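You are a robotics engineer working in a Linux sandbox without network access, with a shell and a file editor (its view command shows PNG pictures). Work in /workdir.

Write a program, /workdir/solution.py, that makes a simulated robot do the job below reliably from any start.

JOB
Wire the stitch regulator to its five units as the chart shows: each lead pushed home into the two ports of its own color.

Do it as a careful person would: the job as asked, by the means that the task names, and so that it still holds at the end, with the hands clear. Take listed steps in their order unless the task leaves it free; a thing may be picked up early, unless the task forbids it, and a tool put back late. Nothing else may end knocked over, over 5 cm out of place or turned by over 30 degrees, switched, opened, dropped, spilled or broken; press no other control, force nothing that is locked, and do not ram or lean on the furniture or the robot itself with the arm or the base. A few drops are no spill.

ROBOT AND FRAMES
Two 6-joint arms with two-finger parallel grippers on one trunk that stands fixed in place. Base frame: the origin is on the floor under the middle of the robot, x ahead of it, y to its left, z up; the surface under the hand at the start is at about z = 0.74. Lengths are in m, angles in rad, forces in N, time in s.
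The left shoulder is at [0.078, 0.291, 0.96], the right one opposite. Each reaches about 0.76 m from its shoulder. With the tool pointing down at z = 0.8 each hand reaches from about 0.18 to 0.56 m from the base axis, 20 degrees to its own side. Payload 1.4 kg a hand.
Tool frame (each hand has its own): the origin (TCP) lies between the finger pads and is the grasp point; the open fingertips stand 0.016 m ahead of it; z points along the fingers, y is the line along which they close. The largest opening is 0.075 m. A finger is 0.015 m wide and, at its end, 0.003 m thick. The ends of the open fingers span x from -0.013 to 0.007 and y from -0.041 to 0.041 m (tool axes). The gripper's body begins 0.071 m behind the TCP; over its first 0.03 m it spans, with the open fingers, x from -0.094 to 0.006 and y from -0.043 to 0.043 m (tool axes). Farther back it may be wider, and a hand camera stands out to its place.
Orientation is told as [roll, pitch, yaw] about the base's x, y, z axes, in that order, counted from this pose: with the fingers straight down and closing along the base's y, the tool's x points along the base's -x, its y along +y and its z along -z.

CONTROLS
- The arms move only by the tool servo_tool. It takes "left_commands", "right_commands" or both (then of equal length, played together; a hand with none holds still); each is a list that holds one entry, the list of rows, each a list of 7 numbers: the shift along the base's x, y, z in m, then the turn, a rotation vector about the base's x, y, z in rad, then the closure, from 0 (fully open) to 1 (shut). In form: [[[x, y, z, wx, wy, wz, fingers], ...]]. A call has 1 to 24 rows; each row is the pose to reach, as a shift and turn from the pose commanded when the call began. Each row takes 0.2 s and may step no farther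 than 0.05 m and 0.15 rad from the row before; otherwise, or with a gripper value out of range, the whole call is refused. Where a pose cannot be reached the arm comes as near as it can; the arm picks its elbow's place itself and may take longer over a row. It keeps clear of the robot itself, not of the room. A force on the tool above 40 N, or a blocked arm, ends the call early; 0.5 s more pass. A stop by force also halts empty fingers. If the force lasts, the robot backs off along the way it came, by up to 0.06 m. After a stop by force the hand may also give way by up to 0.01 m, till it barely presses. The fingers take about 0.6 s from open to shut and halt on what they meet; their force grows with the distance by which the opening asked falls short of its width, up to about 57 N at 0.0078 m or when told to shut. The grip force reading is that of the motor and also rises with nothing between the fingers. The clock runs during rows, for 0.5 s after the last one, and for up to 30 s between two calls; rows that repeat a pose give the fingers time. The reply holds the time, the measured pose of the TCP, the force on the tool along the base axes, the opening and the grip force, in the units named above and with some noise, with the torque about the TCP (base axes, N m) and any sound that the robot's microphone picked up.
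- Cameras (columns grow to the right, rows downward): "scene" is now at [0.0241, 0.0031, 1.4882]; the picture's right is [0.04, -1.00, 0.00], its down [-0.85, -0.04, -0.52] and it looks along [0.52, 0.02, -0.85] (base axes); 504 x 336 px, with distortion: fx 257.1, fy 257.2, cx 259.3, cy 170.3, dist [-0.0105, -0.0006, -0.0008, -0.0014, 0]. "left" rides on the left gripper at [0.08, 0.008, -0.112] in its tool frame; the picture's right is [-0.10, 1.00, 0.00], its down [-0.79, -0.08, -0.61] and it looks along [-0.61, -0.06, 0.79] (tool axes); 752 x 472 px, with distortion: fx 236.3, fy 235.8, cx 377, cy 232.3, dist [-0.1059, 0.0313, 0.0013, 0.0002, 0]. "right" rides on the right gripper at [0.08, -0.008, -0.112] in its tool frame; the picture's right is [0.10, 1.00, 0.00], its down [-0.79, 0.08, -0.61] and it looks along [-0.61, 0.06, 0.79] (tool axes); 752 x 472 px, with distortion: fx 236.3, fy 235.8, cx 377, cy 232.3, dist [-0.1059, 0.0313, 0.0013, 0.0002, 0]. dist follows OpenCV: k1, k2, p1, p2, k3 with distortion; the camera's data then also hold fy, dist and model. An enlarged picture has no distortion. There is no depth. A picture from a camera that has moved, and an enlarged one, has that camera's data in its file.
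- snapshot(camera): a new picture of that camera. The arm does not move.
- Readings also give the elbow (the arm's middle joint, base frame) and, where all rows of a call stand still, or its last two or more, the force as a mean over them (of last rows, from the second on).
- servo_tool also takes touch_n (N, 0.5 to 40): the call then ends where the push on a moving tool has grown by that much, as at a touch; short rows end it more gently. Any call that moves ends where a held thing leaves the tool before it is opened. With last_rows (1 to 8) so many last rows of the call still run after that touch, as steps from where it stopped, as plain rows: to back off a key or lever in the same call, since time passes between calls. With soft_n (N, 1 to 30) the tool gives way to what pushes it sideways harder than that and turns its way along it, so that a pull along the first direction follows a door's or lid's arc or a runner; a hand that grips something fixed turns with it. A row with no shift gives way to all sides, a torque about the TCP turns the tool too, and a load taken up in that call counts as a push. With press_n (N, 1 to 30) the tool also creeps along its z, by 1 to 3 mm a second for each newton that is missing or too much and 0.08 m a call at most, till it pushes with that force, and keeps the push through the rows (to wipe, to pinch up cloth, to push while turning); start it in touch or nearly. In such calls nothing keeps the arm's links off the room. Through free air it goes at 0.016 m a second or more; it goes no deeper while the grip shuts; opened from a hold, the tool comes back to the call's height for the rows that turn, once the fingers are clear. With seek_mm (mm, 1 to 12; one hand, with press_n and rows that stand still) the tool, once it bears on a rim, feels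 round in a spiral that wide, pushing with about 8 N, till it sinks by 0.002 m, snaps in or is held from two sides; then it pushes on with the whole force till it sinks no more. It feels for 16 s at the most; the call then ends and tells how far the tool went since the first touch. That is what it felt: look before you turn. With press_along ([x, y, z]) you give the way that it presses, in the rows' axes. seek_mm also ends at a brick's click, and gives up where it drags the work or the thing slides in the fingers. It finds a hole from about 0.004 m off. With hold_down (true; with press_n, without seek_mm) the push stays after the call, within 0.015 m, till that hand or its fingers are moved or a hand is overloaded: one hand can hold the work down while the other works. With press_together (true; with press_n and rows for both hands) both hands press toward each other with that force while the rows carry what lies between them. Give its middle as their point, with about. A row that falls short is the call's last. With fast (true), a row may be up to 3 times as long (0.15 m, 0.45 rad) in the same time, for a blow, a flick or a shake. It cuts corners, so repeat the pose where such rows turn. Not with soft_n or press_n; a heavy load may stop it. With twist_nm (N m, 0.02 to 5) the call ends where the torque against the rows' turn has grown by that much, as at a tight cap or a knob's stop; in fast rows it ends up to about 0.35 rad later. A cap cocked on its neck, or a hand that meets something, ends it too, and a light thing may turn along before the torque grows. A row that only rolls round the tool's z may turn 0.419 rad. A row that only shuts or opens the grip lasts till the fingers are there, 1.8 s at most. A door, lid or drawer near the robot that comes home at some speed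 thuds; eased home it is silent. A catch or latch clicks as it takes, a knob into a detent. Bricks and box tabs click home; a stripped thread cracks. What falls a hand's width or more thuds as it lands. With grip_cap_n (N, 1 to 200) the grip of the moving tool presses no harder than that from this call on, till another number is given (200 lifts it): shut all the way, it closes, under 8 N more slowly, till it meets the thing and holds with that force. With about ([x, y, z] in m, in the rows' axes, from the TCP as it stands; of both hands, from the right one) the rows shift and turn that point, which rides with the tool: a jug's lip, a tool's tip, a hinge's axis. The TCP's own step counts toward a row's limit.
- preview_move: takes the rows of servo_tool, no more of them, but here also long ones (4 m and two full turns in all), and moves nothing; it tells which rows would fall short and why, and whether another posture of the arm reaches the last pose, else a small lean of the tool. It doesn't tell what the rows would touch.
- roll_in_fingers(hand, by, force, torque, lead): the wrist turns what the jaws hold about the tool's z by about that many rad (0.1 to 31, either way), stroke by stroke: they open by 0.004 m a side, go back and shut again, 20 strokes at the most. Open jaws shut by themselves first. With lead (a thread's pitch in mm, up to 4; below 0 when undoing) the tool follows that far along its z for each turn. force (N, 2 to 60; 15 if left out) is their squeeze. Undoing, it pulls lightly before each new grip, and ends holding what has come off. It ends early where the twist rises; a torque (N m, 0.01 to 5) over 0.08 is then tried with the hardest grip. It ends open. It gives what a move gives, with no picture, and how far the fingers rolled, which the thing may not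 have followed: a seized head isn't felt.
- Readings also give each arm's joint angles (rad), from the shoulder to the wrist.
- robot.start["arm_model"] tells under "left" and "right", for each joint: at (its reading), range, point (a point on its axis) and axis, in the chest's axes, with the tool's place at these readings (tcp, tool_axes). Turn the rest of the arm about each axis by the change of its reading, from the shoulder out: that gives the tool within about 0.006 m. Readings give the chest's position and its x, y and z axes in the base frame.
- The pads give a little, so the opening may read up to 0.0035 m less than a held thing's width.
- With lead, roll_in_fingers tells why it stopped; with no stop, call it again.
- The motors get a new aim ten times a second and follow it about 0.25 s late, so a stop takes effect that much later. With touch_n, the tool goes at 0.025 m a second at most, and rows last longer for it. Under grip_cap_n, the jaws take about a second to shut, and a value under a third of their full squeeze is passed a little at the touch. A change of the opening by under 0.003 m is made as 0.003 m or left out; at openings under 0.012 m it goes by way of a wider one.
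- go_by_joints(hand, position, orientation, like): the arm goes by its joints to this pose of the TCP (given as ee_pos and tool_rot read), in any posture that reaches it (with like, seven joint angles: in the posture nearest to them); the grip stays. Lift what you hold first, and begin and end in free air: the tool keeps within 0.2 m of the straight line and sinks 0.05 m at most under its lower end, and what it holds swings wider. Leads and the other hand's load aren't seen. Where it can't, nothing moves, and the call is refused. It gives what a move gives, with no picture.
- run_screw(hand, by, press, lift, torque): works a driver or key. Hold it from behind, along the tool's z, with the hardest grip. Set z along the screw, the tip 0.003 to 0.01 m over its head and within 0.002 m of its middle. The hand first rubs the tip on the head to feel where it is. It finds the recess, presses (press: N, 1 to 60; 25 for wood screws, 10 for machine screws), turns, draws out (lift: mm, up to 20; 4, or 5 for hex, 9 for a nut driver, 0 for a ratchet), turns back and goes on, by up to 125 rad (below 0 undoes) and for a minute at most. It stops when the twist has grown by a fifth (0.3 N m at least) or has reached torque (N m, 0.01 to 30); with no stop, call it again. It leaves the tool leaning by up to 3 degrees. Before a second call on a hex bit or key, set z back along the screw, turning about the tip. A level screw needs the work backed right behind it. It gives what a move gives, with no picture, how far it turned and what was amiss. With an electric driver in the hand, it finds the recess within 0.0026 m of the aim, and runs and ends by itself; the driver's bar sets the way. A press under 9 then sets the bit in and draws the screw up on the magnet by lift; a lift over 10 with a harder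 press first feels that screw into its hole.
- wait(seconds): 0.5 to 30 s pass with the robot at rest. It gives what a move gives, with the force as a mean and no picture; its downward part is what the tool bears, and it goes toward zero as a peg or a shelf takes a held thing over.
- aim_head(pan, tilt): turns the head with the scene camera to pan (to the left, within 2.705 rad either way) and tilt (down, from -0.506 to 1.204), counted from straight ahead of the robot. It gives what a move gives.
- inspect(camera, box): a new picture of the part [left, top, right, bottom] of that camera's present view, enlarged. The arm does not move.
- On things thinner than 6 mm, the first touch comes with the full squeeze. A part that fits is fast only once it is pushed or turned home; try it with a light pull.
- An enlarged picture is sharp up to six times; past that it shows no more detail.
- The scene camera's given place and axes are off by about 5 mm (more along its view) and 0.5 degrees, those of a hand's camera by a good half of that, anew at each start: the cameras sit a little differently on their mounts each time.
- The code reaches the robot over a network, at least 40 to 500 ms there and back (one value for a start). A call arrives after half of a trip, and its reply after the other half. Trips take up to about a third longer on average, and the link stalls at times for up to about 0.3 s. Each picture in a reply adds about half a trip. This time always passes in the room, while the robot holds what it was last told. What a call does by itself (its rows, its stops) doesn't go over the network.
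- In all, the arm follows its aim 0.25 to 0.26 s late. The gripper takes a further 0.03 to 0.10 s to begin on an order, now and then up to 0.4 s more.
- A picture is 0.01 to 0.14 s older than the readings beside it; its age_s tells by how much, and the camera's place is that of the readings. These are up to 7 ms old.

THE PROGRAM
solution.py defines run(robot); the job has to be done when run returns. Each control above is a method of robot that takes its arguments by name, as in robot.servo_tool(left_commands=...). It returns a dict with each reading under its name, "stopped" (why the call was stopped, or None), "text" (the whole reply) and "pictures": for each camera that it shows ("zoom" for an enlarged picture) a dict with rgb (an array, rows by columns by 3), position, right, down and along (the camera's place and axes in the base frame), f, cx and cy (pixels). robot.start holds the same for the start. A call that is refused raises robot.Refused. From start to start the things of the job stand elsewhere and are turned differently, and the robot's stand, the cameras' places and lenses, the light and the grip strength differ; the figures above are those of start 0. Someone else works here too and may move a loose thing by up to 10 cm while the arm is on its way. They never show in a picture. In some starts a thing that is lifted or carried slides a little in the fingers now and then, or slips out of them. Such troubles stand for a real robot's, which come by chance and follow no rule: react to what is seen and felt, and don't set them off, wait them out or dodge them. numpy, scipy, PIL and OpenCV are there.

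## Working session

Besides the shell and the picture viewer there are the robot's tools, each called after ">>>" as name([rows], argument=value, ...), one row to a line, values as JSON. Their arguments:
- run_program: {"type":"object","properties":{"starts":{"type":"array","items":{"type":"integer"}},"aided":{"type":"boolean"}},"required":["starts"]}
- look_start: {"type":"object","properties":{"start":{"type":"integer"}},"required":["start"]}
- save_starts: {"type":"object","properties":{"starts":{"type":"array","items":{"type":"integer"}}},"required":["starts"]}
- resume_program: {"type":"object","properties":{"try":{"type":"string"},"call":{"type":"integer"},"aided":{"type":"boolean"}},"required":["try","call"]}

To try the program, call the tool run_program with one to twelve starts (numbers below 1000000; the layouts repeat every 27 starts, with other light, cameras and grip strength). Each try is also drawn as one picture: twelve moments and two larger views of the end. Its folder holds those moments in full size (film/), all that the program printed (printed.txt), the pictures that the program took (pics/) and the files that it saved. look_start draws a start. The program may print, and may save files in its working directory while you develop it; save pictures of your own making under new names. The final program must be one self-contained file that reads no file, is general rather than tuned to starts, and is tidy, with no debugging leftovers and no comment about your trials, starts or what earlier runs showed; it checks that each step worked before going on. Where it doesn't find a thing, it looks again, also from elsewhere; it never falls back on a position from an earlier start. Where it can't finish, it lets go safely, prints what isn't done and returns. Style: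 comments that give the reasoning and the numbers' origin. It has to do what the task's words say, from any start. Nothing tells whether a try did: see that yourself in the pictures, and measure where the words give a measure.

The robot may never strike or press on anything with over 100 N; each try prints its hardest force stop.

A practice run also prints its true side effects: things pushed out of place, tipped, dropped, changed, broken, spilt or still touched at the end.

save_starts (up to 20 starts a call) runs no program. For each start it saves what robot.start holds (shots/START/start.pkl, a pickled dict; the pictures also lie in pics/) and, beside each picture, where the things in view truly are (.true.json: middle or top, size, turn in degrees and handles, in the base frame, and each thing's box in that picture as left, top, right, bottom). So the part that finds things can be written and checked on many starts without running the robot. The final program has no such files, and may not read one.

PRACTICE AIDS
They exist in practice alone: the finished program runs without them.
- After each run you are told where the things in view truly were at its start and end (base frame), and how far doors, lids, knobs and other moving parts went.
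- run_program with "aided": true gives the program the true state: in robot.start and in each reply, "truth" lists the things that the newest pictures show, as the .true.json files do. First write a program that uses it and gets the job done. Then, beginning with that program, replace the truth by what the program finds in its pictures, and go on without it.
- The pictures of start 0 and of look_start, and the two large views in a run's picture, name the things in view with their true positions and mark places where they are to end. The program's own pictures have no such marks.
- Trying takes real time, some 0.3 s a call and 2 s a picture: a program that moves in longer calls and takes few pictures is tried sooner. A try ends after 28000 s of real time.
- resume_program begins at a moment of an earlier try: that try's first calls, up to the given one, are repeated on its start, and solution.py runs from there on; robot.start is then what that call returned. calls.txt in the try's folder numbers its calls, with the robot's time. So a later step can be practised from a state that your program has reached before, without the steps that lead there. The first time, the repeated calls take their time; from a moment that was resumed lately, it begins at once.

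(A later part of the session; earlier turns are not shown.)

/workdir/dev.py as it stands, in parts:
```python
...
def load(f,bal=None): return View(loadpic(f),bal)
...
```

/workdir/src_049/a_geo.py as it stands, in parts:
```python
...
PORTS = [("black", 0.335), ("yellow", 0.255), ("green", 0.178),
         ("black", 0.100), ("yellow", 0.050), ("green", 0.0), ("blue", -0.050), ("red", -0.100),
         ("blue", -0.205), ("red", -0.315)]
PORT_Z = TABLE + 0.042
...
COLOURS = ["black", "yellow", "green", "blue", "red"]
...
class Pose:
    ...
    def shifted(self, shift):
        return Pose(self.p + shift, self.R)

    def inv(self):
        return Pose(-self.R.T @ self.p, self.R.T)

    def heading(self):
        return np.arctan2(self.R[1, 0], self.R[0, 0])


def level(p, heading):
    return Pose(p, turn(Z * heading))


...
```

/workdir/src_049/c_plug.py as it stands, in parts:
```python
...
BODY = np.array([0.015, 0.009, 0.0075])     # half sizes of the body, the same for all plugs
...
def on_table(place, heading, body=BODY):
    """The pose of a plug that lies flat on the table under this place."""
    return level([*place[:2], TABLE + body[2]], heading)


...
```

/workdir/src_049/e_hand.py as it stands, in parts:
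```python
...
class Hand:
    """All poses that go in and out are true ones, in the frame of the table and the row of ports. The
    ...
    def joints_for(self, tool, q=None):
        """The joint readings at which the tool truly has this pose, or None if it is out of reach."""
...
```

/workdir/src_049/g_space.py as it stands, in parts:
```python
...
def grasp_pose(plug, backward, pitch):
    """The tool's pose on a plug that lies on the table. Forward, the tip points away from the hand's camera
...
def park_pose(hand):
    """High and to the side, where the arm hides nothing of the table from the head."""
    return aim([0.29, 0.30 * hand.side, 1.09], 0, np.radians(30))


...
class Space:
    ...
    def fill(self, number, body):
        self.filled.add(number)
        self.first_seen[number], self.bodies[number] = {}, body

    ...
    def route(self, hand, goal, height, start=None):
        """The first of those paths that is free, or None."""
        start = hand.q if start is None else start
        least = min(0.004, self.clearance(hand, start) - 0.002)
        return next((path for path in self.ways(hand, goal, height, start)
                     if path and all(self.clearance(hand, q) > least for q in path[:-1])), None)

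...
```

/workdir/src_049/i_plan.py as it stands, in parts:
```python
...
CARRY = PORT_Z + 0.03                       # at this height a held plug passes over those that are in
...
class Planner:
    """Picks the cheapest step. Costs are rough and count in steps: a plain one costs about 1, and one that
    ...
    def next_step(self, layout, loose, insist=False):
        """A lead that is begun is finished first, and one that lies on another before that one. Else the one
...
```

```bash
cd /workdir && cat src/g_space.py src/h_layout.py; cat an63.py; ls runs/050_start14/pics | tr '\n' ' ' | cut -c1-1800
```

```text
# ---------------------------------------------------------------------------
# Room for the hands
# ---------------------------------------------------------------------------
# What stands on and round the table, as boxes (low and high corner) in the row's frame.
FIXTURES = np.array([
    [[0.0, -0.355, -1], [1, 0.375, 0.036]],         # the units
    [[0.010, 0.150, -1], [1, 0.285, 0.078]],        # the encoders' wheels
    [[0.008, -0.262, -1], [1, -0.148, 0.105]],      # the screen
    [[0.080, -0.30, -1], [1, 0.40, 0.40]],          # the chart
    [[-1, -1, -1], [1, -0.535, 1]],                 # the wall on the right
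    [[-0.12, 0.51, -1], [1, 1, 0.08]],              # the cone of thread
    [[-0.30, 0.58, -1], [1, 1, 0.35]]])             # the sewing machine
# The robot's own pedestal and shoulders, base frame, with the margin that its controller keeps.
OWN_BODY = np.array([[[-1, -1, 0], [0.160, 1, 0.885]], [[-1, -1, 0], [0.125, 1, 1.0]]])
TABLE_EDGE = -0.28                                  # the table's front edge, row frame
GRASP_OPENING = 0.036
FINGER_ENDS = np.array([[0.0053, 0, 0.0148], [-0.006, 0, 0.0166]])     # the two corners of a finger's end
# A plug is pushed in with the fingers leaning by this much, port by port: with less, their sloping backs meet
# the unit's upper edge before the plug is home (the screen is the highest); with more, the camera meets the
# table where the plug is picked up.
PLUGGING_PITCH = np.radians([35] * 8 + [38, 35])


def hand_balls():
    """The hand as balls (x, y, z, radius) in the tool's frame: the edges of the fingers, then body and camera."""
    edges = [((0.0053, 0.022, 0.0148), (0.006, 0.035, -0.071)), ((-0.006, 0.022, 0.0166), (-0.094, 0.035, -0.064))]
    fingers = [np.linspace(a, b, 12) * [1, side, 1] for a, b in edges for side in (1, -1)]
    body = itertools.product((-0.094, -0.044, 0.006), (-0.05, 0, 0.05), (-0.071, -0.101))
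    return np.vstack([np.c_[np.vstack(fingers), np.zeros(48)], [(*point, 0.002) for point in body],
                      [0.08, 0, -0.112, 0.032], [0.04, 0, -0.125, 0.02], [-0.044, 0, -0.14, 0.04]])


HAND_BALLS = hand_balls()


def grasp_pose(plug, backward, pitch):
    """The tool's pose on a plug that lies on the table. Forward, the tip points away from the hand's camera
    and the body's front stays free, as needed for plugging in. Backward, it can only be turned and moved.
    The fingers end 4 mm over the plug's underside, which is a cable's thickness."""
    R = aim(np.zeros(3), np.pi * backward, pitch).R
    ends = FINGER_ENDS @ R.T
    corner = X * (0.004 if backward else -0.010) + Z * (0.004 - BODY[2] + ends[0, 2] - ends[:, 2].min())
    tool = plug @ Pose(corner - ends[0], R)
    lowest = min(tool(FINGER_ENDS + Y * side * GRASP_OPENING / 2)[:, 2].min() for side in (1, -1))
    return tool.shifted(Z * max(TABLE + 0.002 - lowest, 0))


def park_pose(hand):
    """High and to the side, where the arm hides nothing of the table from the head."""
    return aim([0.29, 0.30 * hand.side, 1.09], 0, np.radians(30))


def ports_of(colour):
    return [number for number, port in enumerate(PORTS) if port[0] == colour]


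def gap(points, radii, boxes):
    """The least distance between balls and boxes."""
    outside = np.maximum(boxes[:, 0] - points[:, None], points[:, None] - boxes[:, 1])
    return (np.linalg.norm(np.maximum(outside, 0), axis=2) + np.minimum(outside.max(2), 0) - radii[:, None]).min()


class Space:
    def __init__(self, row):
        self.row = row
        self.filled = set()                         # numbers of the ports that have their plug
        self.snapped = set()                        # and of those where it was heard to snap in
        self.first_seen = {}                        # by port and pose of the head: how far its plug seemed from home
        self.bodies = {}                            # by port: the half sizes of its plug as it stands there
        self.pushes = Counter()                     # by port: how often its plug was pushed again
        self.tippings = defaultdict(list)           # by colour: in which sense and where a plug was tipped over

    def fill(self, number, body):
        self.filled.add(number)
        self.first_seen[number], self.bodies[number] = {}, body

    def vacate(self, number):
        self.filled.discard(number)
        self.snapped.discard(number)

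    def empty(self, colour):
        return [number for number in ports_of(colour) if number not in self.filled]

    def port(self, number):
        return self.row @ level([0, PORTS[number][1], 0], 0)

    def home(self, number, short=0.0):
        """The pose of a plug that is home, with its body against the plate, or so much short of that."""
        return self.port(number) @ level([-BODY[0] - short, 0, 0], 0)

    def clearance(self, hand, q):
        tool, joints, _ = hand.chain(q + hand.offsets(q))
        points = np.vstack([tool(HAND_BALLS[:, :3]), joints[3:5], np.linspace(joints[2], joints[3], 4)[:3]])
        points = self.row.inv()(points + hand.errors[10:])
        radii = np.r_[HAND_BALLS[:, 3], [0.05] * 5]
        plugs = [[[-0.04, PORTS[n][1] - 0.009, -0.008], [0, PORTS[n][1] + 0.009, 0.008]] for n in self.filled]
        other = self.row.inv()([0.24, -0.30 * hand.side, 1.2]) + np.array([[-0.13, -0.06, -0.13], [0.13, 0.06, 0.2]])
        over_table = (points[:, 2] + PORT_Z - TABLE - radii)[48:]       # the fingers are meant to come near it
        tool, joints, _ = hand.chain(q)             # the controller goes by the readings
        own = gap(np.vstack([tool(HAND_BALLS[48:, :3]), joints[3:]]), np.r_[HAND_BALLS[48:, 3], [0.06] * 3], OWN_BODY)
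        return min(gap(points, radii, np.array([*FIXTURES, *plugs, other])), over_table.min(), own)

    def allows(self, hand, tool, margin):
        """Whether the hand can take this pose and the one 35 mm above it, with a margin (1: ample, 0: none)."""
        q = None
        for pose in (tool, tool.shifted(Z * 0.035)):
            q = hand.joints_for(pose, q)
            if hand.room(q) < 0.025 + 0.07 * margin or self.clearance(hand, q) < 0.001 + 0.006 * margin:
                return False
        return True

    def ways(self, hand, goal, height, start):
        """Paths up to a height, across and down to the goal: the plainest first, then higher ones, ones that
        keep farther from the row, one that rises last and one that swings by the joints."""
        now = hand.true_at(start)
        for higher, back in ((0, 0), (0, 0.05), (0.04, 0), (0.04, 0.05), (0.09, 0), (0.09, 0.06)):
            a, b = [pose.shifted(Z * max(height + higher - pose.p[2], 0)) for pose in (now, goal)]
            limit = max(a.p[0], b.p[0]) - back
            yield hand.path(a, *[pose.shifted(X * min(limit - pose.p[0], 0)) for pose in (a, b)], b, goal, start=start)
        a, b = [pose.shifted(Z * max(height - pose.p[2], 0)) for pose in (now, goal)]
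        if b.p[2] > a.p[2] + 0.05:
            yield hand.path(a, b.shifted(Z * (a.p[2] - b.p[2])), goal, start=start)
        up = hand.path(a, start=start) or [start]
        across = hand.swing(b, up[-1])
        if across and min(hand.true_at(q).p[2] for q in across) > height - 0.02:
            down = hand.path(goal, start=across[-1])
            yield down and up + across + down

    def route(self, hand, goal, height, start=None):
        """The first of those paths that is free, or None."""
        start = hand.q if start is None else start
        least = min(0.004, self.clearance(hand, start) - 0.002)
        return next((path for path in self.ways(hand, goal, height, start)
                     if path and all(self.clearance(hand, q) > least for q in path[:-1])), None)

    def way_out(self, hand):
        """A path to the parking place: a free one, else the one with the most room."""
        goal, height = park_pose(hand), PORT_Z + 0.08
        paths = (path for path in self.ways(hand, goal, height, hand.q) if path)
        return self.route(hand, goal, height) or max(paths, key=lambda path: min(self.clearance(hand, q) for q in path),
                                                     default=hand.swing(goal, hand.q))


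class Layout:
    """What the head sees: the loose plugs, best first, where each lead covers the table and where it lies
    under another one, and how far the plugs in the ports are from home."""
    STEP = 0.001

    def __init__(self, head, space, zoom=3.4, least=1.1):
        row = space.row
        xs = row.p[0] + np.arange(TABLE_EDGE - 0.02, -0.004, self.STEP)
        ys = row.p[1] + np.arange(-0.54, 0.54, self.STEP)
        self.corner = np.array([xs[0], ys[0]])
        self.cover = {colour: np.zeros((len(ys), len(xs)), "f4") for colour in COLOURS}
        light = np.zeros((len(ys), len(xs)), "f4")
        self.seated, self.moved = {}, set()
        found = {colour: [] for colour in COLOURS}
        for along in (0.33, 0.0, -0.33):
            view = head.look(row([-0.13, along * 0.96, -0.04]), zoom)
            low, high = row([TABLE_EDGE, along - 0.18, 0])[:2], row([-0.01, along + 0.18, 0])[:2]
            for number in space.filled:
                if abs(PORTS[number][1] - along) < 0.165:
                    short, share = self.seated[number] = self.standing_out(view, space, number)
                    # From the same pose of the head, a plug that has not moved is seen again within 0.7 mm.
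                    if share > 0.5 and short > space.first_seen[number].setdefault(head.aimed, short) + 0.0011:
                        self.moved.add(number)
            light = np.maximum(light, np.multiply(*view.warp(view.rgb.max(2), plane(xs, ys, TABLE + 0.004))))
            for colour in COLOURS:
                cover, seen = from_above(view, colour, xs, ys, TABLE + 0.004, dark=0.52)
                self.cover[colour] = np.maximum(self.cover[colour], cover * seen)
                plugged = [view.project(space.home(n).p) for n in space.filled if PORTS[n][0] == colour]
                for score, plug in find_plugs(view, colour, low, high, 0.00125)[:4]:
                    plug, share = fit_plug(view, plug, colour, [0.003, 0.003, 0.0005, 0.005, 0.005, 0.12],
                                           bands=(0.003, 0.002))
                    # A plug in its port, or a plate, looks like one on the table along the same line of sight.
                    apart = all(np.linalg.norm(view.project(plug.p) - spot) > 0.024 * view.f[0] for spot in plugged)
                    if row.inv()(plug.p)[0] < -0.018 and score + share > least and apart:
                        found[colour].append((score + share, plug))
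        self.plugs = {}
        for colour, plugs in found.items():
            plugs.sort(key=lambda item: -item[0])
            self.plugs[colour] = [(score, plug) for n, (score, plug) in enumerate(plugs)
                                  if all(np.linalg.norm(plug.p - other.p) > 0.016 for _, other in plugs[:n])]
        # Blur tints the black cable where it crosses a coloured one; it is still much darker.
        for colour in COLOURS[1:]:
            has = self.cover[colour] > 0.5
            dark = has & (light < 0.55 * np.median(light[has] if has.any() else 0))
            self.cover[colour][dark], self.cover["black"][dark] = 0, 1
        self.crossings = [crossing for colour in COLOURS for crossing in self.gaps(colour)]

    @staticmethod
    def standing_out(view, space, number):
        """How far a port's plug is from home, by the outline of its rear, and the share of that which fits."""
        colour = PORTS[number][0]
        fits = [fit_plug(view, space.home(number, short), colour, [0.003, 0.001, 0.0002, 0.002, 0.002, 0.002],
                         hidden=lambda points, _: points[:, 0] > 0.005, body=space.bodies[number])
                for short in np.arange(0, TIPS[colour][0], 0.005)]
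        plug, share = best_fit([(fits[0][0], fits[0][1] + 0.1)] + fits[1:])
        return -space.home(number).inv()(plug.p)[0], share

    def not_home(self, space):
        """The filled ports whose plug has been pulled at, is seen to stand out, or was neither heard to snap
        in nor seen home. A plug that is home is mostly seen within 2 mm of its place; if more pushes do not
        change what is seen, it is the sight that errs."""
        def doubtful(number, short, share):
            if number not in space.snapped:
                return short > 0.0015 or share < 0.5
            return share > 0.6 and short > 0.0022 + 0.0007 * space.pushes[number]

        return [number for number in space.filled & set(self.seated)
                if number in self.moved or doubtful(number, *self.seated[number])]

    def gaps(self, colour):
        """Where another lead lies on this one, which then shows in pieces: (upper lead, this lead, spot)."""
        count, labels, stats, _ = cv2.connectedComponentsWithStats((self.cover[colour] > 0.5).astype("u1"))
        pieces = [np.argwhere(labels == n)[:, ::-1] for n in range(1, count)
                  if np.hypot(*stats[n, 2:4]) * self.STEP > 0.024]
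        for a, b in itertools.combinations(pieces, 2):
            apart = cdist(a, b)
            i, k = np.unravel_index(apart.argmin(), apart.shape)
            line = np.linspace(a[i], b[k], 9)[2:-2]
            cover, upper = max((sample(self.cover[other], line).mean(), other) for other in COLOURS if other != colour)
            if apart[i, k] * self.STEP < 0.026 and cover > 0.4:
                yield upper, colour, self.corner + self.STEP * line.mean(0)

    def pinned(self, colour, plug):
        """From 0 to about 1: how surely lifting this plug would drag another lead along."""
        return max((np.exp(-np.linalg.norm(spot - plug.p[:2]) / 0.08)
                    for _, under, spot in self.crossings if under == colour), default=0)

    def clutter(self, colour, plug, length, width):
        """The share of a patch round a plug that other leads cover."""
        patch = plane(np.arange(-length, length, 0.003), np.arange(-width, width, 0.003), 0).reshape(-1, 3)
        spots = (plug(patch)[:, :2] - self.corner) / self.STEP
        return sum(sample(cover, spots).mean() for other, cover in self.cover.items() if other != colour)
import sys,glob,cv2,numpy as np
ims=[]
for a in sys.argv[2:]:
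    f=glob.glob(f'runs/{sys.argv[1]}/pics/{int(a):03d}_*.png')[0]
    im=cv2.resize(cv2.imread(f),(600,377)); cv2.putText(im,a,(4,16),0,0.6,(255,0,255),2); ims.append(im)
while len(ims)%3: ims.append(ims[0]*0)
cv2.imwrite('o.png',np.vstack([np.hstack(ims[i:i+3]) for i in range(0,len(ims),3)]))
000_left.json 000_left.png 000_right.json 000_right.png 000_scene.json 000_scene.png 005_scene.json 005_scene.png 006_zoom.json 006_zoom.png 007_zoom.json 007_zoom.png 010_left.json 010_left.png 011_zoom.json 011_zoom.png 014_left.json 014_left.png 016_left.json 016_left.png 019_left.json 019_left.png 024_right.json 024_right.png 025_zoom.json 025_zoom.png 027_right.json 027_right.png 030_right.json 030_right.png 032_right.json 032_right.png 035_zoom.json 035_zoom.png 036_zoom.json 036_zoom.png 037_zoom.json 037_zoom.png 041_zoom.json 041_zoom.png 044_zoom.json 044_zoom.png 046_zoom.json 046_zoom.png 055_zoom.json 055_zoom.png 056_zoom.json 056_zoom.png 057_zoom.json 057_zoom.png 061_zoom.json 061_zoom.png 064_zoom.json 064_zoom.png 066_zoom.json 066_zoom.png 075_zoom.json 075_zoom.png 076_zoom.json 076_zoom.png 077_zoom.json 077_zoom.png 081_zoom.json 081_zoom.png 083_zoom.json 083_zoom.png 085_zoom.json 085_zoom.png 089_zoom.json 089_zoom.png 091_left.json 091_left.png 094_zoom.json 094_zoom.png 097_left.json 097_left.png 1001_zoom.json 1001_zoom.png 1003_zoom.json 1003_zoom.png 1010_zoom.json 1010_zoom.png 1011_zoom.json 1011_zoom.png 1012_zoom.json 1012_zoom.png 1015_zoom.json 1015_zoom.png 1018_zoom.json 1018_zoom.png 1020_zoom.json 1020_zoom.png 1026_zoom.json 1026_zoom.png 1030_zoom.json 1030_zoom.png 1032_right.json 1032_right.png 1034_zoom.json 1034_zoom.png 1037_right.json 1037_right.png 103_left.json 103_left.png 1042_right.json 1042_right.png 1044_right.json 1044_right.png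 1047_right.json 1047_right.png 1052_zoom.json 1052_zoom.png 1053_zoom.json 1053_zoom.png 1054_zoom.json 1054_zoom.png 1058_zoom.json 1058_zoom.png 1060_zoom.json 1060_zoom.png 1062_zoom.json 1062_zoom.png 1069_zoom.json 1069_zoom.png 1070_zoom.json 1070_zoom.png 1071_zoom.json 1071_zoom.pn
```

```bash
cd /workdir && sed -n 112,142p runs/050_start14/calls.txt | cut -c1-150; python3 an63.py 050_start14 76 116 121 123 125 128 130 132 134
```

```text
112 165.6 s inspect
113 169.1 s servo_tool
114 169.2 s inspect
115 169.8 s inspect
116 170.9 s inspect
117 174.3 s go_by_joints
118 177.7 s servo_tool
119 177.8 s inspect
120 179.7 s servo_tool
121 179.8 s inspect
122 181.7 s servo_tool
123 181.8 s inspect
124 183.5 s servo_tool
125 183.6 s inspect
126 185.1 s servo_tool
127 185.2 s inspect
128 186.9 s servo_tool
129 187.0 s inspect
130 188.7 s servo_tool
131 188.8 s inspect
132 192.3 s servo_tool
133 192.4 s inspect
134 193.1 s inspect
135 194.1 s inspect
136 197.6 s go_by_joints
137 200.7 s servo_tool
138 200.8 s inspect
139 202.6 s servo_tool
140 202.8 s inspect
141 204.6 s servo_tool
142 204.8 s inspect
```

View /workdir/o.png

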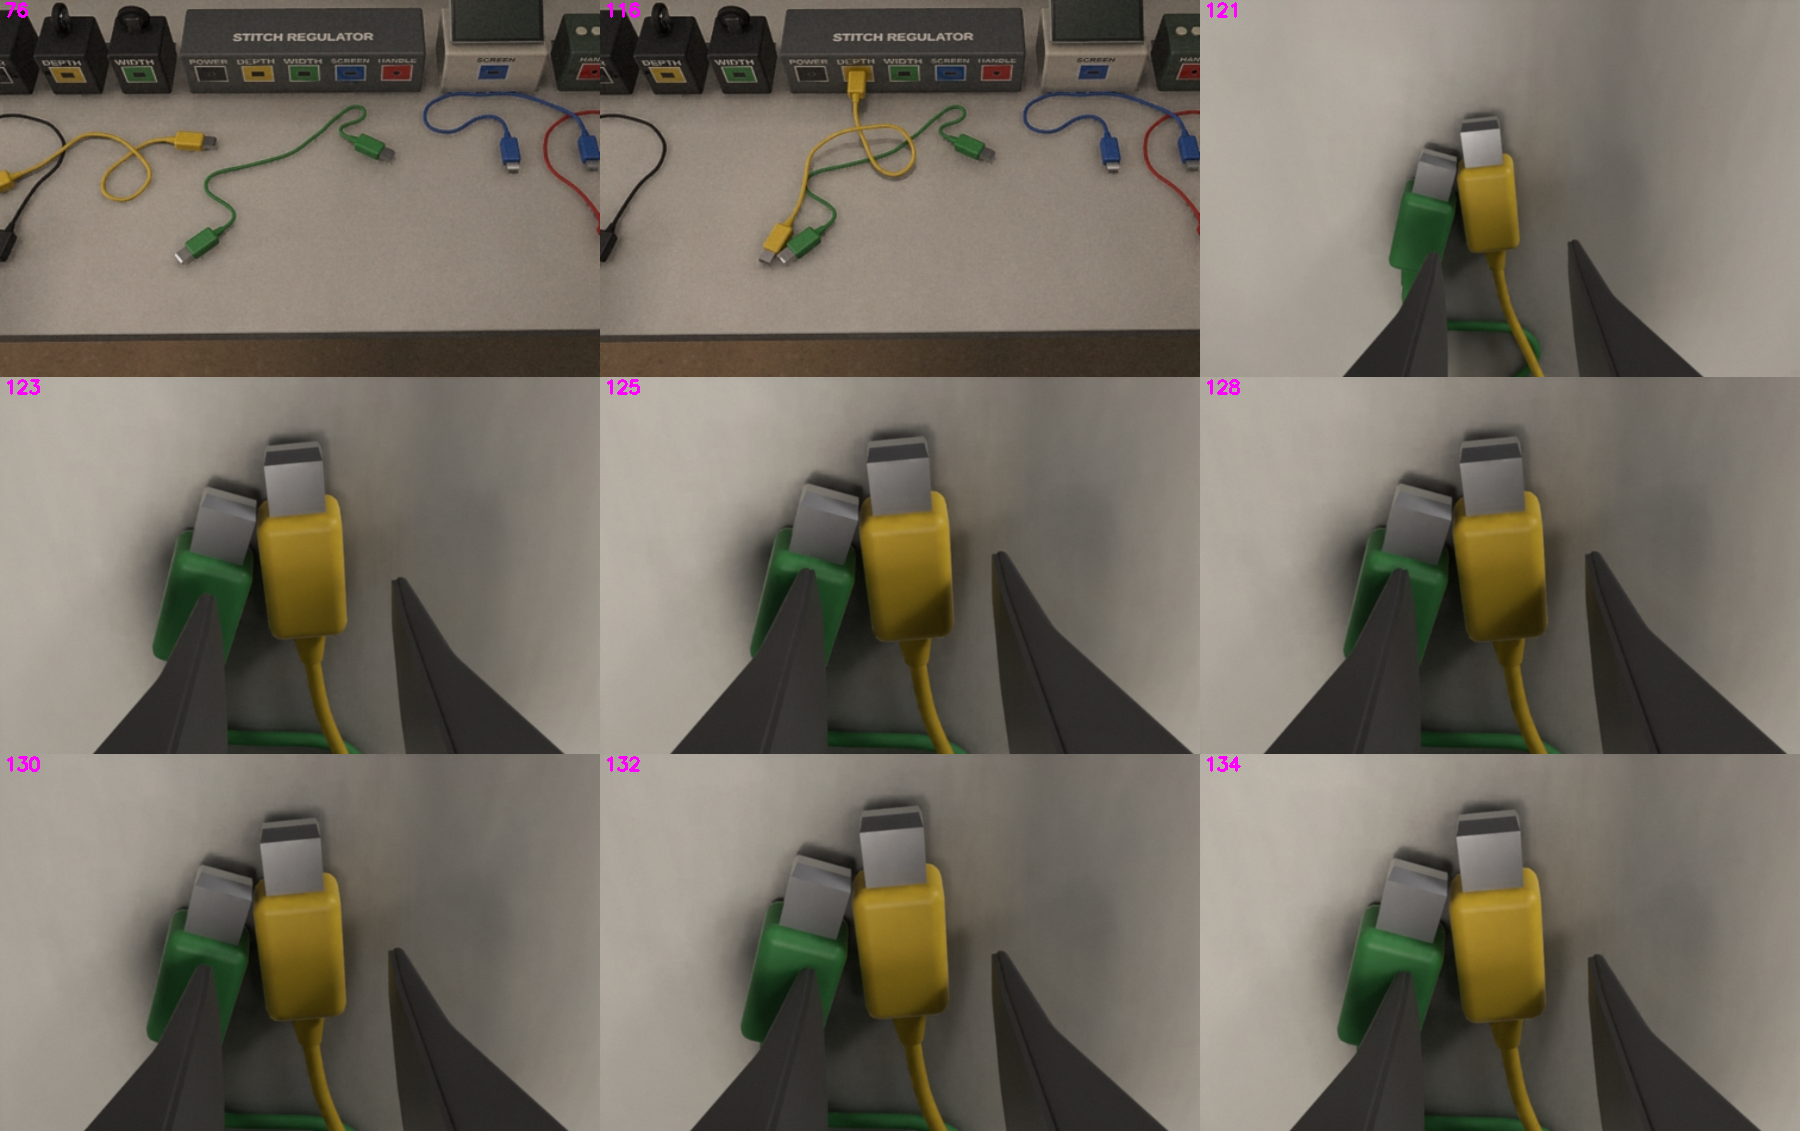

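```bash
cd /workdir && sed -n 560,640p runs/050_start18/calls.txt | cut -c1-60 | tr '\n' ';'; ls runs/050_start18/pics | grep -E '^(5[6-9]|6[0-2])[0-9]_.*png' | tr '\n' ' '; cat src/e_hand.py | sed -n 1,240p
```

```text
560 1089.0 s snapshot;561 1091.0 s servo_tool;562 1094.6 s servo_tool;563 1095.0 s snapshot;564 1096.8 s servo_tool;565 1098.3 s servo_tool;566 1100.2 s servo_tool;567 1104.2 s servo_tool;568 1104.6 s inspect;569 1106.4 s inspect;570 1108.8 s inspect;571 1112.3 s go_by_joints;572 1115.9 s servo_tool;573 1116.3 s inspect;574 1118.5 s servo_tool;575 1119.0 s inspect;576 1121.1 s servo_tool;577 1121.5 s inspect;578 1123.4 s servo_tool;579 1128.6 s servo_tool;580 1130.5 s servo_tool;581 1132.0 s servo_tool;582 1133.9 s servo_tool;583 1139.1 s servo_tool;584 1139.5 s inspect;585 1141.2 s inspect;586 1143.5 s inspect;587 1147.2 s go_by_joints;588 1150.8 s servo_tool;589 1151.2 s inspect;590 1153.5 s servo_tool;591 1153.9 s inspect;592 1155.9 s servo_tool;593 1156.3 s inspect;594 1158.2 s servo_tool;595 1162.3 s servo_tool;596 1164.2 s servo_tool;597 1165.8 s servo_tool;598 1167.7 s servo_tool;599 1172.9 s servo_tool;600 1173.3 s inspect;601 1175.0 s inspect;602 1177.3 s inspect;603 1181.4 s go_by_joints;604 1183.3 s servo_tool;605 1183.7 s inspect;606 1185.3 s inspect;607 1187.6 s inspect;608 1192.3 s go_by_joints;609 1195.9 s servo_tool;610 1196.5 s inspect;611 1198.7 s servo_tool;612 1199.1 s inspect;613 1201.2 s servo_tool;614 1201.6 s inspect;615 1203.4 s servo_tool;616 1207.6 s servo_tool;617 1209.5 s servo_tool;618 1211.0 s servo_tool;619 1212.9 s servo_tool;620 1218.1 s servo_tool;621 1218.5 s inspect;622 1220.2 s inspect;623 1222.5 s inspect;624 1227.4 s go_by_joints;625 1229.3 s servo_tool;626 1229.7 s inspect;627 1231.4 s inspect;628 1233.6 s inspect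;629 1238.5 s go_by_joints;630 1242.2 s servo_tool;631 1242.5 s inspect;632 1244.8 s servo_tool;633 1245.2 s inspect;634 1247.3 s servo_tool;635 1247.6 s inspect;636 1249.4 s servo_tool;637 1253.6 s servo_tool;638 1255.5 s servo_tool;639 1257.1 s servo_tool;640 1259.0 s servo_tool;560_left.png 562_zoom.png 565_left.png 571_left.png 573_left.png 576_left.png 581_zoom.png 582_zoom.png 583_zoom.png 587_zoom.png 589_zoom.png 591_zoom.png 593_zoom.png 595_zoom.png 598_zoom.png 601_zoom.png 603_left.png 605_zoom.png 608_left.png 613_left.png 615_left.png 618_left.png 623_zoom.png 624_zoom.png 625_zoom.png 629_zoom.png 
# ---------------------------------------------------------------------------
# An arm with its hand and camera
# ---------------------------------------------------------------------------
JOINTS = [0, 1, 3, 4, 5, 6]                 # the readings' third joint is a dummy
# A moving joint trails its command by this much (rad), its friction over its stiffness.
FRICTION = np.array([0.004, 0.0112, 0.0092, 0.0075, 0.009, 0.006])


class Setback(Exception):
    """A step did not work out; the text says how."""


class Hand:
    """All poses that go in and out are true ones, in the frame of the table and the row of ports. The
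    difference to the readings (joint offsets, sag, the stand) is learnt from each picture of the row."""

    def __init__(self, robot, name, model):
        self.robot, self.name, self.side = robot, name, 1 if name == "left" else -1
        chest = np.array(robot.start["chest position"])
        self.home_q = np.array(model["at"])[JOINTS]
        self.limits = np.array(model["range"])[JOINTS]
        self.points = np.array(model["point"])[JOINTS] + chest
        self.axes = unit(np.array(model["axis"])[JOINTS])
        u, _, v = np.linalg.svd(np.array(model["tool_axes"]).T)
        self.home = Pose(model["tcp"] + chest, u @ v)
        # The camera's specified seat in the tool's frame; the fingers will show the true one.
        self.told_mount = Pose([0.08, 0.0078 * self.side, -0.1116],
                               turn([-0.4962, -0.5471, 1.6016] if self.side > 0 else [-0.5327, -0.4841, 1.4156]))
        self.mount, self.camera = self.told_mount, Camera(robot, name)
        # Errors: 6 joint offsets, the give of 4 joints under the arm's weight (rad per N m), the stand's shift.
        self.errors = np.r_[np.zeros(6), 0.001, 0.005, 0.005, 0.005, np.zeros(3)]
        # Their covariance: at first wide enough for the specified 2 to 6 degrees at the tool.
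        self.doubt = np.diag(np.r_[0.02, 0.015, 0.02, 0.03, 0.03, 0.04, 0.001, 0.003, 0.01, 0.015,
                                   0.010, 0.008, 0.003] ** 2)
        self.sighted = np.zeros(6)          # the joint angles at the last sighting of the row
        self.rest = np.zeros(6)             # and what the errors' model left over there
        self.pull = np.zeros(6)             # what a cable's pull adds to the lag of the soft wrist joints
        self.opening = OPENING
        self.update(robot.start)
        self.command = self.reading
        self.heard = ""

    # --- kinematics ---
    def chain(self, q):
        """The tool's pose at joint angles q, and each joint's point and axis."""
        R, shift, points, axes = np.eye(3), np.zeros(3), [], []
        for point, axis, angle in zip(self.points, self.axes, q - self.home_q):
            points.append(R @ point + shift)
            axes.append(R @ axis)
            R = R @ turn(axis * angle)
            shift = points[-1] - R @ point
        return Pose(shift, R) @ self.home, np.array(points), np.array(axes)

    def jacobian(self, q, at=None):
        tool, points, axes = self.chain(q)
        return np.vstack([np.cross(axes, (tool.p if at is None else at) - points).T, axes.T])

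    def invert(self, tool, q):
        """Joint angles near q for a pose in the arm's own frame (limits aside), and how far they miss it."""
        scale = np.array([1, 1, 1, 0.2, 0.2, 0.2])
        for _ in range(30):
            now, points, axes = self.chain(q)
            miss = (tool - now) * scale
            if np.linalg.norm(miss) < 2e-5:
                break
            J = np.vstack([np.cross(axes, now.p - points).T, 0.2 * axes.T])
            step = J.T @ np.linalg.solve(J @ J.T + 1e-5 * np.eye(6), miss)
            q = q + step * min(1, 0.5 / np.abs(step).max())
            q[2] = max(q[2], 0.2)               # keeps the elbow on its side of the stretched arm
        return q, np.linalg.norm(miss)

    def error_terms(self, q):
        """How each of the first ten errors shows in the joint angles at q. The masses are rough."""
        tool, points, axes = self.chain(q)
        masses = [(1.2, points[1:3].mean(0)), (1.0, points[2:4].mean(0)), (0.45, points[4]), (0.4, points[5]),
                  (0.8, tool([-0.035, 0, -0.11]))]
        loads = [sum(9.81 * m * np.cross(Z, at - points[j]) @ axes[j] for m, at in masses[max(j - 1, 0):])
                 for j in range(6)]
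        return np.hstack([np.eye(6), np.diag(loads)[:, 1:5]])

    def offsets(self, q):
        """True joint angles less the readings. What the model left over at the last sighting counts nearby."""
        return self.error_terms(q) @ self.errors[:10] + self.rest * np.exp(-np.sum((q - self.sighted) ** 2) / 0.5)

    def true_at(self, q):
        return self.chain(q + self.offsets(q))[0].shifted(self.errors[10:])

    def joints_for(self, tool, q=None):
        """The joint readings at which the tool truly has this pose, or None if it is out of reach."""
        if q is None:
            # Start from a middle posture that faces the spot, with the wrist rolled the short way.
            facing = np.arctan2(*(tool.p - self.points[0])[1::-1])
            roll = wrap(np.arctan2(-tool.R[0, 1], tool.R[1, 1]) - facing)
            q = np.array([-self.side * facing, 0.6, 1.7, 0.4, 1.57, self.side * roll])
        q, miss = self.invert(tool.shifted(-self.errors[10:]), q)
        return q - self.offsets(q - self.offsets(q)) if miss < 1e-4 else None

    def room(self, q):
        """How far (rad) the posture is from the nearest joint limit or the stretched elbow."""
        return -1 if q is None else min((q - self.limits[:, 0]).min(), (self.limits[:, 1] - q).min(), q[2] - 0.45)

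    # --- state ---
    def update(self, reply):
        self.reading = Pose(reply[self.name + "_ee_pos"],
                            Rotation.from_euler("xyz", reply[self.name + "_tool_rot"]).as_matrix() @ DOWN)
        self.q = self.invert(self.reading, np.array(reply[self.name + "_joint angles"])[JOINTS])[0]
        self.force = np.array(reply[self.name + "_contact_force"])
        self.width = reply[self.name + "_gripper_width"]

    @property
    def tool(self):
        return self.true_at(self.q)

    @property
    def lag(self):
        return self.invert(self.command, self.q)[0] - self.q

    def look(self, at=None, zoom=1):
        """A new picture, whole or enlarged round a point; its pose is the best guess of the true one."""
        view = self.camera.whole() if zoom == 1 else self.camera.enlarged(self.tool @ self.mount, at, zoom)
        self.reading = view.told @ self.told_mount.inv()
        self.q = self.invert(self.reading, self.q)[0]
        view.pose = self.tool @ self.mount
        return view

    def sight_row(self, view, row):
        """Fits the row in a picture of this hand, sets the picture's pose and learns from it (a Kalman step).
        Returns the count of fitting points at each port, or None."""
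        J = np.hstack([self.jacobian(self.q, view.pose.p) @ self.error_terms(self.q), np.eye(6)[:, :3]])
        unsteady = np.diag(np.r_[[0.0015] * 3, [0.005] * 3] ** 2)     # what the errors' model leaves over
        spread = J @ self.doubt @ J.T + unsteady
        unsure = np.trace(spread[3:, 3:]) > 0.02 ** 2
        fit = fit_row(view, row, spread) if np.abs(self.q - self.sighted).max() < 0.1 else None
        fit = fit or fit_row(view, row, 4 * spread, 0.045 if unsure else 0.015)
        if fit is None:
            return None
        change, information, fits = fit
        view.pose = view.pose + change
        self.rest = np.zeros(6)
        if np.abs(self.q - self.sighted).max() > 0.1:       # nearer by, the picture tells nothing new of the model
            gain = self.doubt @ J.T @ np.linalg.inv(spread)
            self.errors = self.errors + gain @ (view.pose - self.tool @ self.mount)
            left = np.linalg.inv(np.linalg.inv(spread) + information)
            self.doubt = self.doubt - gain @ (spread - left) @ gain.T
        self.sighted = self.q
        self.rest = np.linalg.solve(self.jacobian(self.q, view.pose.p), view.pose - self.tool @ self.mount)
        return fits

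    # --- motion ---
    def send(self, aims, fast=False):
        """Plays aims (joint angles as commanded), a row each, or more where the step is longer than a row
        may be. Returns why it stopped, or None."""
        closure = float(np.clip(1 - self.opening / OPENING, 0, 1))
        poses, last = [], self.command
        for q in aims:
            pose = self.chain(q)[0]
            step = pose - last
            size = max(np.linalg.norm(step[:3]) / 0.048, np.linalg.norm(step[3:]) / 0.145)      # of 0.05 m, 0.15 rad
            count = int(size / (3 if fast else 1)) + 1
            poses += [last + step * (n + 1) / count for n in range(count)]
            last = pose
        self.heard = ""
        while poses:
            # A call takes 24 rows; none of them may turn by half a circle from its start.
            count = 24 if all(np.linalg.norm((pose - self.command)[3:]) < 3 for pose in poses[:24]) else 20
            rows = [[*map(float, pose - self.command), closure] for pose in poses[:count]]
            try:
                reply = self.robot.servo_tool(**{self.name + "_commands": [rows]}, fast=fast)
            except self.robot.Refused as refusal:
                return f"refused: {refusal}"
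            self.update(reply)
            self.heard += str(reply.get("heard") or "")
            self.command, poses = poses[:count][-1], poses[count:]
            if reply["stopped"] or "out of reach" in reply["text"]:
                self.reset_command()
                return reply["stopped"] or "out of reach"
        return None

    def follow(self, path, touching=False):
        """Moves through joint readings, easing into the last. Each joint is led by the lag of its friction,
        on the side it moves to. What the wrist misses in free air is made up for in the next move."""
        if path is None:
            raise Setback("out of reach")
        before = path[-2] if len(path) > 1 else self.q
        path = path[:-1] + [before + t * (path[-1] - before) for t in (0.65, 0.92, 1)]
        lag, last, aims = self.pull + np.clip(self.lag - self.pull, -FRICTION, FRICTION), self.q, []
        for q in path:
            moves = np.abs(q - last) > 0.0006
            lag, last = np.where(moves, self.pull + np.sign(q - last) * FRICTION, lag), np.where(moves, q, last)
            aims.append(q + lag)
        why = self.send(aims)
        if why:
            raise Setback(why)
        if not touching:
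            self.pull[3:] = np.clip(self.pull + 0.7 * (path[-1] - self.q), -0.02, 0.02)[3:]

    def path(self, *goals, step=0.04, start=None):
        """Joint readings along straight lines through the goals, or None if part of it is out of reach."""
        path, q = [], self.q if start is None else start
        for goal in goals:
            now, end = self.true_at(q), self.joints_for(goal)
            if self.room(end) < -0.1:
                return None
            if path and np.linalg.norm(goal - now) < 0.001:
                continue
            # The turn about the vertical goes the way that the wrist's roll allows, even if it is the long way.
            spin = self.side * ((end[5] - end[0]) - (q[5] - q[0]))
            spin += wrap(np.arctan2(-goal.R[0, 1], goal.R[1, 1]) - np.arctan2(-now.R[0, 1], now.R[1, 1]) - spin)
            tilt = turn_of(turn(-Z * spin) @ goal.R @ now.R.T)
            count = int(max(np.linalg.norm(goal.p - now.p) / step, np.hypot(spin, np.linalg.norm(tilt)) / 0.125)) + 1
            for t in np.arange(1, count + 1) / count:
                q = self.joints_for(Pose(now.p + t * (goal.p - now.p), turn(Z * spin * t) @ turn(tilt * t) @ now.R), q)
                if q is None or (q < self.limits[:, 0] + 0.01).any() or (q > self.limits[:, 1] - 0.01).any():
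                    return None
                path.append(q)
        return path

    def swing(self, goal, start):
        """Joint readings that go evenly from start to those of the goal, or None if that is out of reach."""
        end = self.joints_for(goal)
        if self.room(end) <= 0:
            return None
        return list(np.linspace(start, end, int(np.abs(end - start).max() / 0.09) + 2)[1:])

    def move(self, *goals, step=0.04, touching=False):
        self.follow(self.path(*goals, step=step), touching)

    def grip(self, opening):
        self.opening = opening
        return self.send([self.q + self.lag] * 2)

    def reset_command(self):
        """Rows count from the commanded pose, which a stop of either arm leaves unknown. Naming a pose
        outright mends that."""
        pose = self.command = self.reading
        angles = Rotation.from_matrix(pose.R @ DOWN).as_euler("xyz")
        with suppress(self.robot.Refused):
            self.update(self.robot.go_by_joints(hand=self.name, position=pose.p.tolist(), orientation=angles.tolist(),
                                                like=np.insert(self.q, 2, 0).tolist()))
```

```bash
cd /workdir && python3 an63.py 050_start18 582 587 598 624 629 $(ls runs/050_start18/pics | grep -E '^(63|64|65)[0-9]_.*png' | cut -d_ -f1 | sed -n '1p;3p;5p;7p') ; tail -20 runs/050_start18/printed.txt | sort | uniq -c; cat exp/auto.py exp/few.py exp/dbg.py b.sh
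```

```text
      1 Not done: the green lead is not home in its unit.
     19 Setback with the green lead: no free way

def preset(job):
    r=SPY.snapshot(camera='scene'); job.head.look(); F=[]
    for t in r.get('truth',[]):
        if t['name'].endswith(' plug') and t['centre'][2]>0.775:
            p=job.space.row.inv()(t['centre'])
            n=min(ports_of(t['name'].split()[0]),key=lambda n:abs(PORTS[n][1]-p[1]))
            if p[0]>-0.03 and abs(PORTS[n][1]-p[1])<0.02: F.append(n)
    note('FILLED',F); [job.space.fill(n,BODY) for n in F]; job.space.snapped|=set(F)

STEPS=4


import pickle, time
np.set_printoptions(precision=4,suppress=True,linewidth=200)
STEPS=50
FILLED=[]
def preset(job): pass
class Spy:
    def __init__(s,r): s.r=r; s.start=r.start; s.Refused=r.Refused; s.n=0; s.log=[]; s.truth=r.start.get('truth',[]); s.np=0; s.clock=0; s.moves=[]; s.pics=[]
    def __getattr__(s,name):
        def f(**k):
            r=getattr(s.r,name)(**k); s.n+=1; s.clock=r.get('clock',s.clock)
            s.log.append((s.n,name,k,{a:b for a,b in r.items() if a!='pictures'}))
            if r.get('truth'): s.truth=r['truth']
            ex=[l for l in r['text'].split('\n') if l.strip() and not l.startswith(('left_','right_','chest','head','clock','left joints','right joints','stops so far','heard','stopped in'))]
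            if name not in('snapshot','inspect') and (r['stopped'] or ex): note('  !',name,r['stopped'],ex)
            return r
        return f
SPY=None; OUT=None
def note(*a):
    line=f"{SPY.n} "+' '.join(str(x) for x in a)
    OUT.write(line+'\n'); OUT.flush()
    if 'ERROR' in line: print(line[:150])
def fmt(P): return f"{(P.p*1e3).round(1)} {np.degrees(Rotation.from_matrix(P.R).as_euler('xyz')).round(1)}"
def f2(P): return f"({P.p[0]*1e3:.0f},{P.p[1]*1e3:.0f} {np.degrees(P.heading())%360:.0f})"
def d6(d): return f"{(d[:3]*1e3).round(1)} {np.degrees(d[3:]).round(1)}"
def truth_of(p,colour):
    T=[t for t in SPY.truth if t['name']==colour+' plug']
    return min(T,key=lambda t:np.linalg.norm(p-t['centre'])) if T else None
def off_truth(fit,colour):
    t=fit and truth_of(fit.p,colour)
    return f"err {((fit.p-t['centre'])*1e3).round()} {np.degrees(wrap(fit.heading()-np.radians(t['yaw']+90))):.0f}" if t else ''
def tip_truth(colour,port):
    t=truth_of(port.p,colour)
    return f"true {((port.inv()(t['centre'])+X*(BODY[0]+TIPS[colour][0]))*1e3).round()} {t['yaw']} {t['tilt']}" if t else ''
def note_tip(tag,w): note('  '+tag,fmt(w.port.inv()@w.hand.tool@w.tip()),w.hand.force,w.hand.heard,tip_truth(w.colour,w.port))
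def trace(hand,start,path,way): SPY.moves.append((SPY.n,hand.name,start,np.array(path),way,hand.q,hand.lead.copy()))
def note_layout(row,layout,loose):
    note('LAYOUT t=%.0f'%SPY.clock,' '.join(c[:3]+':'+''.join(f2(row.inv()@p)+'%.1f'%s for s,p in layout.plugs[c][:len(loose[c])+1]) for c in COLOURS if layout.plugs[c]),' '.join(o[:3]+'>'+u[:3] for o,u,p in layout.crossings))
    if layout.seated: note('SEATED',' '.join(f"{n}:{p*1e3:.1f}/{s:.1f}" for n,(p,s) in sorted(layout.seated.items())))
def note_step(row,s,L):
    note('STEP %.1f'%s.cost,s.hand.name,s.colour,f2(row.inv()@s.plug),'B' if s.backward else 'A',round(np.degrees(s.pitch)),'->','' if s.spot is None else f2(row.inv()@s.spot),'' if s.port is None else s.port)
_look=Hand.look
def look(self,*a,**k):
    v=_look(self,*a,**k); SPY.pics.append((SPY.n,self.name,v.pose.p,v.pose.R,self.tool.p,self.tool.R,v.balance)); return v
Hand.look=look
_hlook=Head.look
def hlook(self,*a,**k):
    v=_hlook(self,*a,**k); SPY.pics.append((SPY.n,'head',v.pose.p,v.pose.R,None,None,v.balance)); return v
Head.look=hlook
_run=run
def run(robot):
    global SPY,OUT
    SPY=Spy(robot); OUT=open('notes.txt','w')
    try: _run(SPY)
    except Exception:
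        import traceback; note('ERROR',traceback.format_exc()); print(traceback.format_exc()[-600:])
    finally: pickle.dump((SPY.log,SPY.pics,SPY.moves),open('log.pkl','wb')); OUT.close(); print('calls',SPY.n,'clock',SPY.clock)
#!/bin/bash
cd /workdir; cat src/[a-y]_*.py "$@" > solution.py; python3 -m py_compile solution.py
```

View /workdir/o.png

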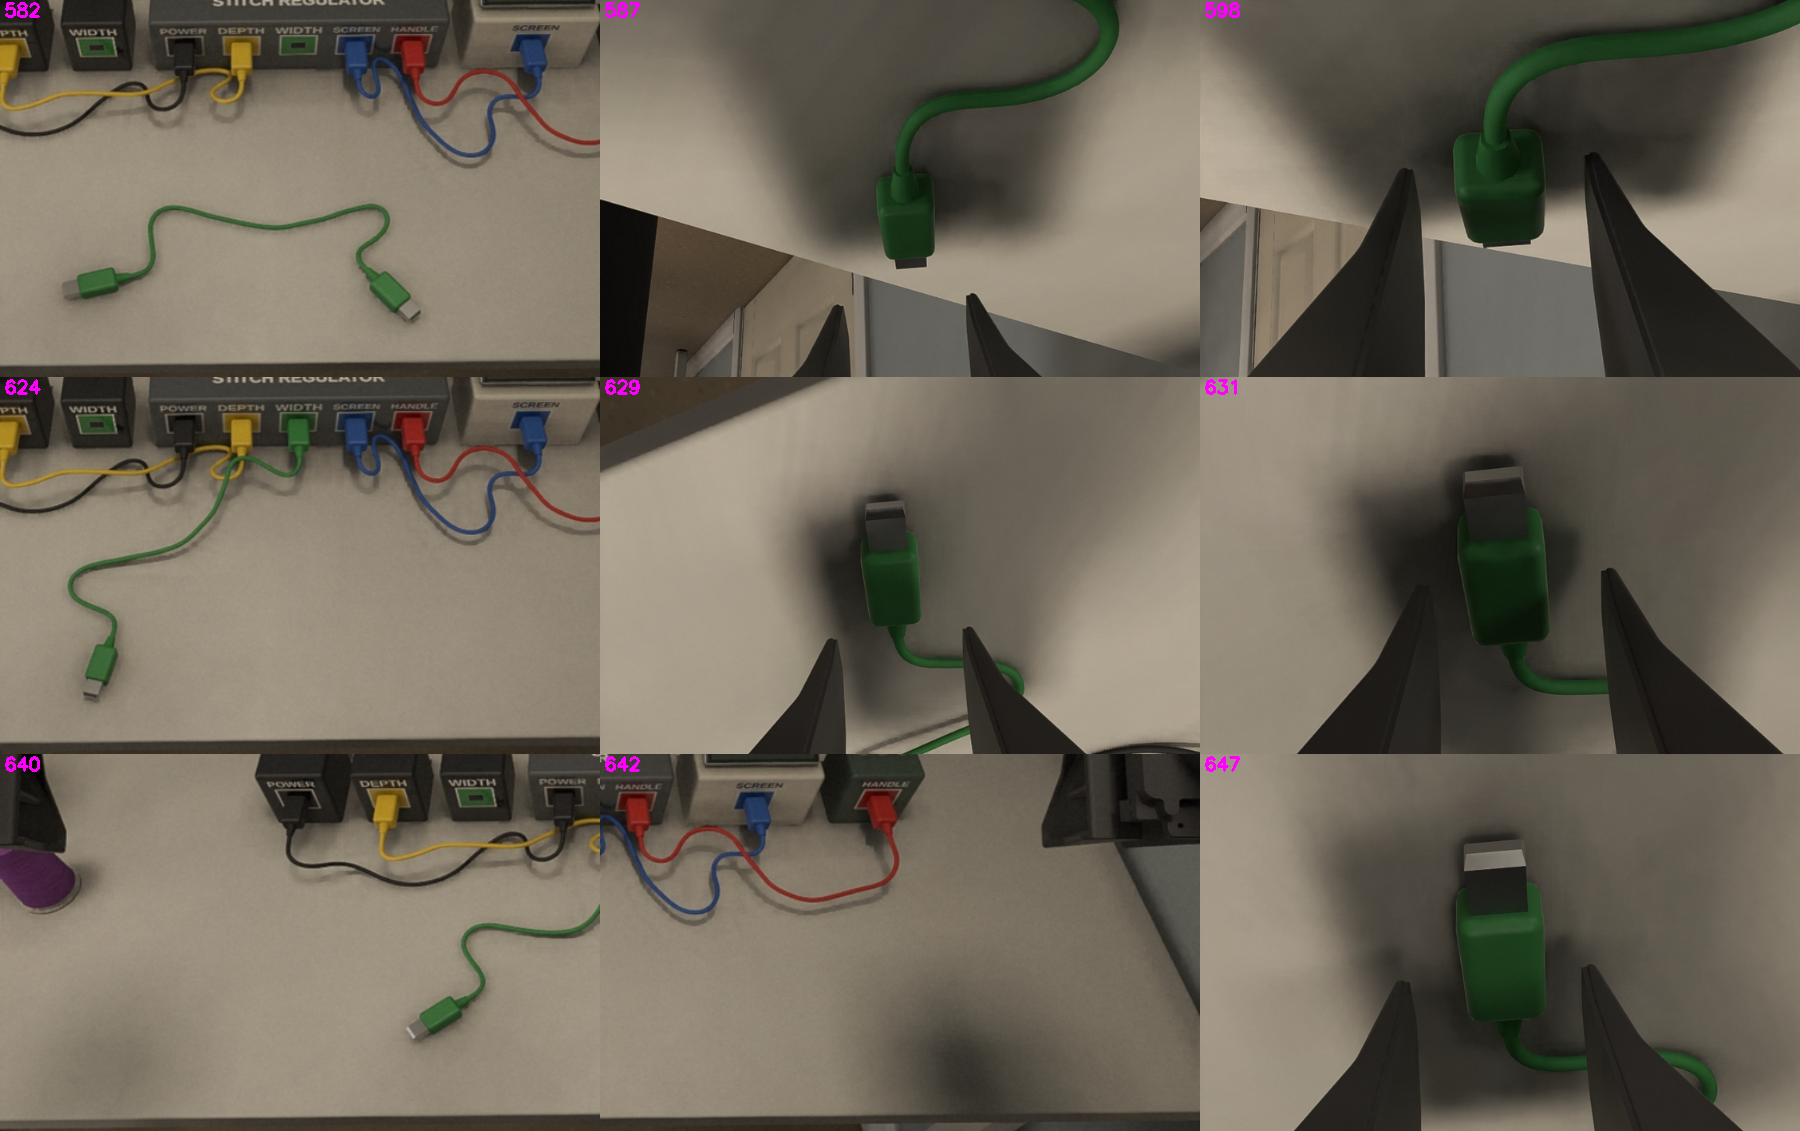

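```bash
cd /workdir && ls shots | head -30 | tr '\n' ' '; cat > an64.py <<'E'
import glob,pickle,sys,time
src=''.join(open(f).read() for f in sorted(glob.glob('src/[a-y]_*.py')))
exec(src)
def note(*a): pass
class R:
    Refused=Exception
    start=pickle.load(open(sorted(glob.glob('shots/*/start.pkl'))[0],'rb'))
robot=R()
hands=[Hand(robot,n,robot.start['arm_model'][n]) for n in ('left','right')]
for h in hands: h.q=h.joints_for(park_pose(h))
class L:
    crossings=[]
    def clutter(s,*a): return 0
    def pinned(s,*a): return 0
def f2(P): return f"({P.p[0]*1e3:.0f},{P.p[1]*1e3:.0f} {np.degrees(P.heading())%360:.0f})"
def show(row,s): print('STEP %.1f'%s.cost,s.hand.name,s.colour,f2(row.inv()@s.plug),'B' if s.backward else 'A',round(np.degrees(s.pitch)),'->','' if s.spot is None else f2(row.inv()@s.spot),'' if s.port is None else s.port, 'route', bool(space.route(s.hand,grasp_pose(s.plug,s.backward,s.pitch).shifted(Z*0.04),CARRY+0.04)))
if __name__=='__main__':
    row=level([0.545,-0.05,PORT_Z],0)
    space=Space(row)
    for n in range(10):
        if n!=2: space.fill(n,BODY)
    print(PORTS)
    pl=Planner(hands,space)
    plug=on_table(row([-0.2,0.197,0]),np.radians(123))
    for i in range(int(sys.argv[1])):
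        t=time.time()
        s=pl.next_step(L(),{c:[plug] if c=='green' else [] for c in COLOURS})
        if not s: print(None); break
        show(row,s); pl.tried.append(s); print('   %.1fs'%(time.time()-t))
E
python3 an64.py 6
```

```text
0 1 10 11 12 13 2 3 4 5 6 7 8 9 [('black', 0.335), ('yellow', 0.255), ('green', 0.178), ('black', 0.1), ('yellow', 0.05), ('green', 0.0), ('blue', -0.05), ('red', -0.1), ('blue', -0.205), ('red', -0.315)]
STEP 4.7 left green (-200,197 123) B 15 -> (-190,191 60)  route True
   0.8s
STEP 5.2 right green (-200,197 123) A 15 -> (-190,191 60)  route False
   1.1s
STEP 6.7 left green (-200,197 123) B 15 -> (-190,191 60)  route True
   1.6s
STEP 7.2 right green (-200,197 123) A 15 -> (-190,191 60)  route False
   1.8s
STEP 8.7 left green (-200,197 123) B 15 -> (-190,191 60)  route True
   1.9s
STEP 9.2 right green (-200,197 123) A 15 -> (-190,191 60)  route False
   2.1s
```

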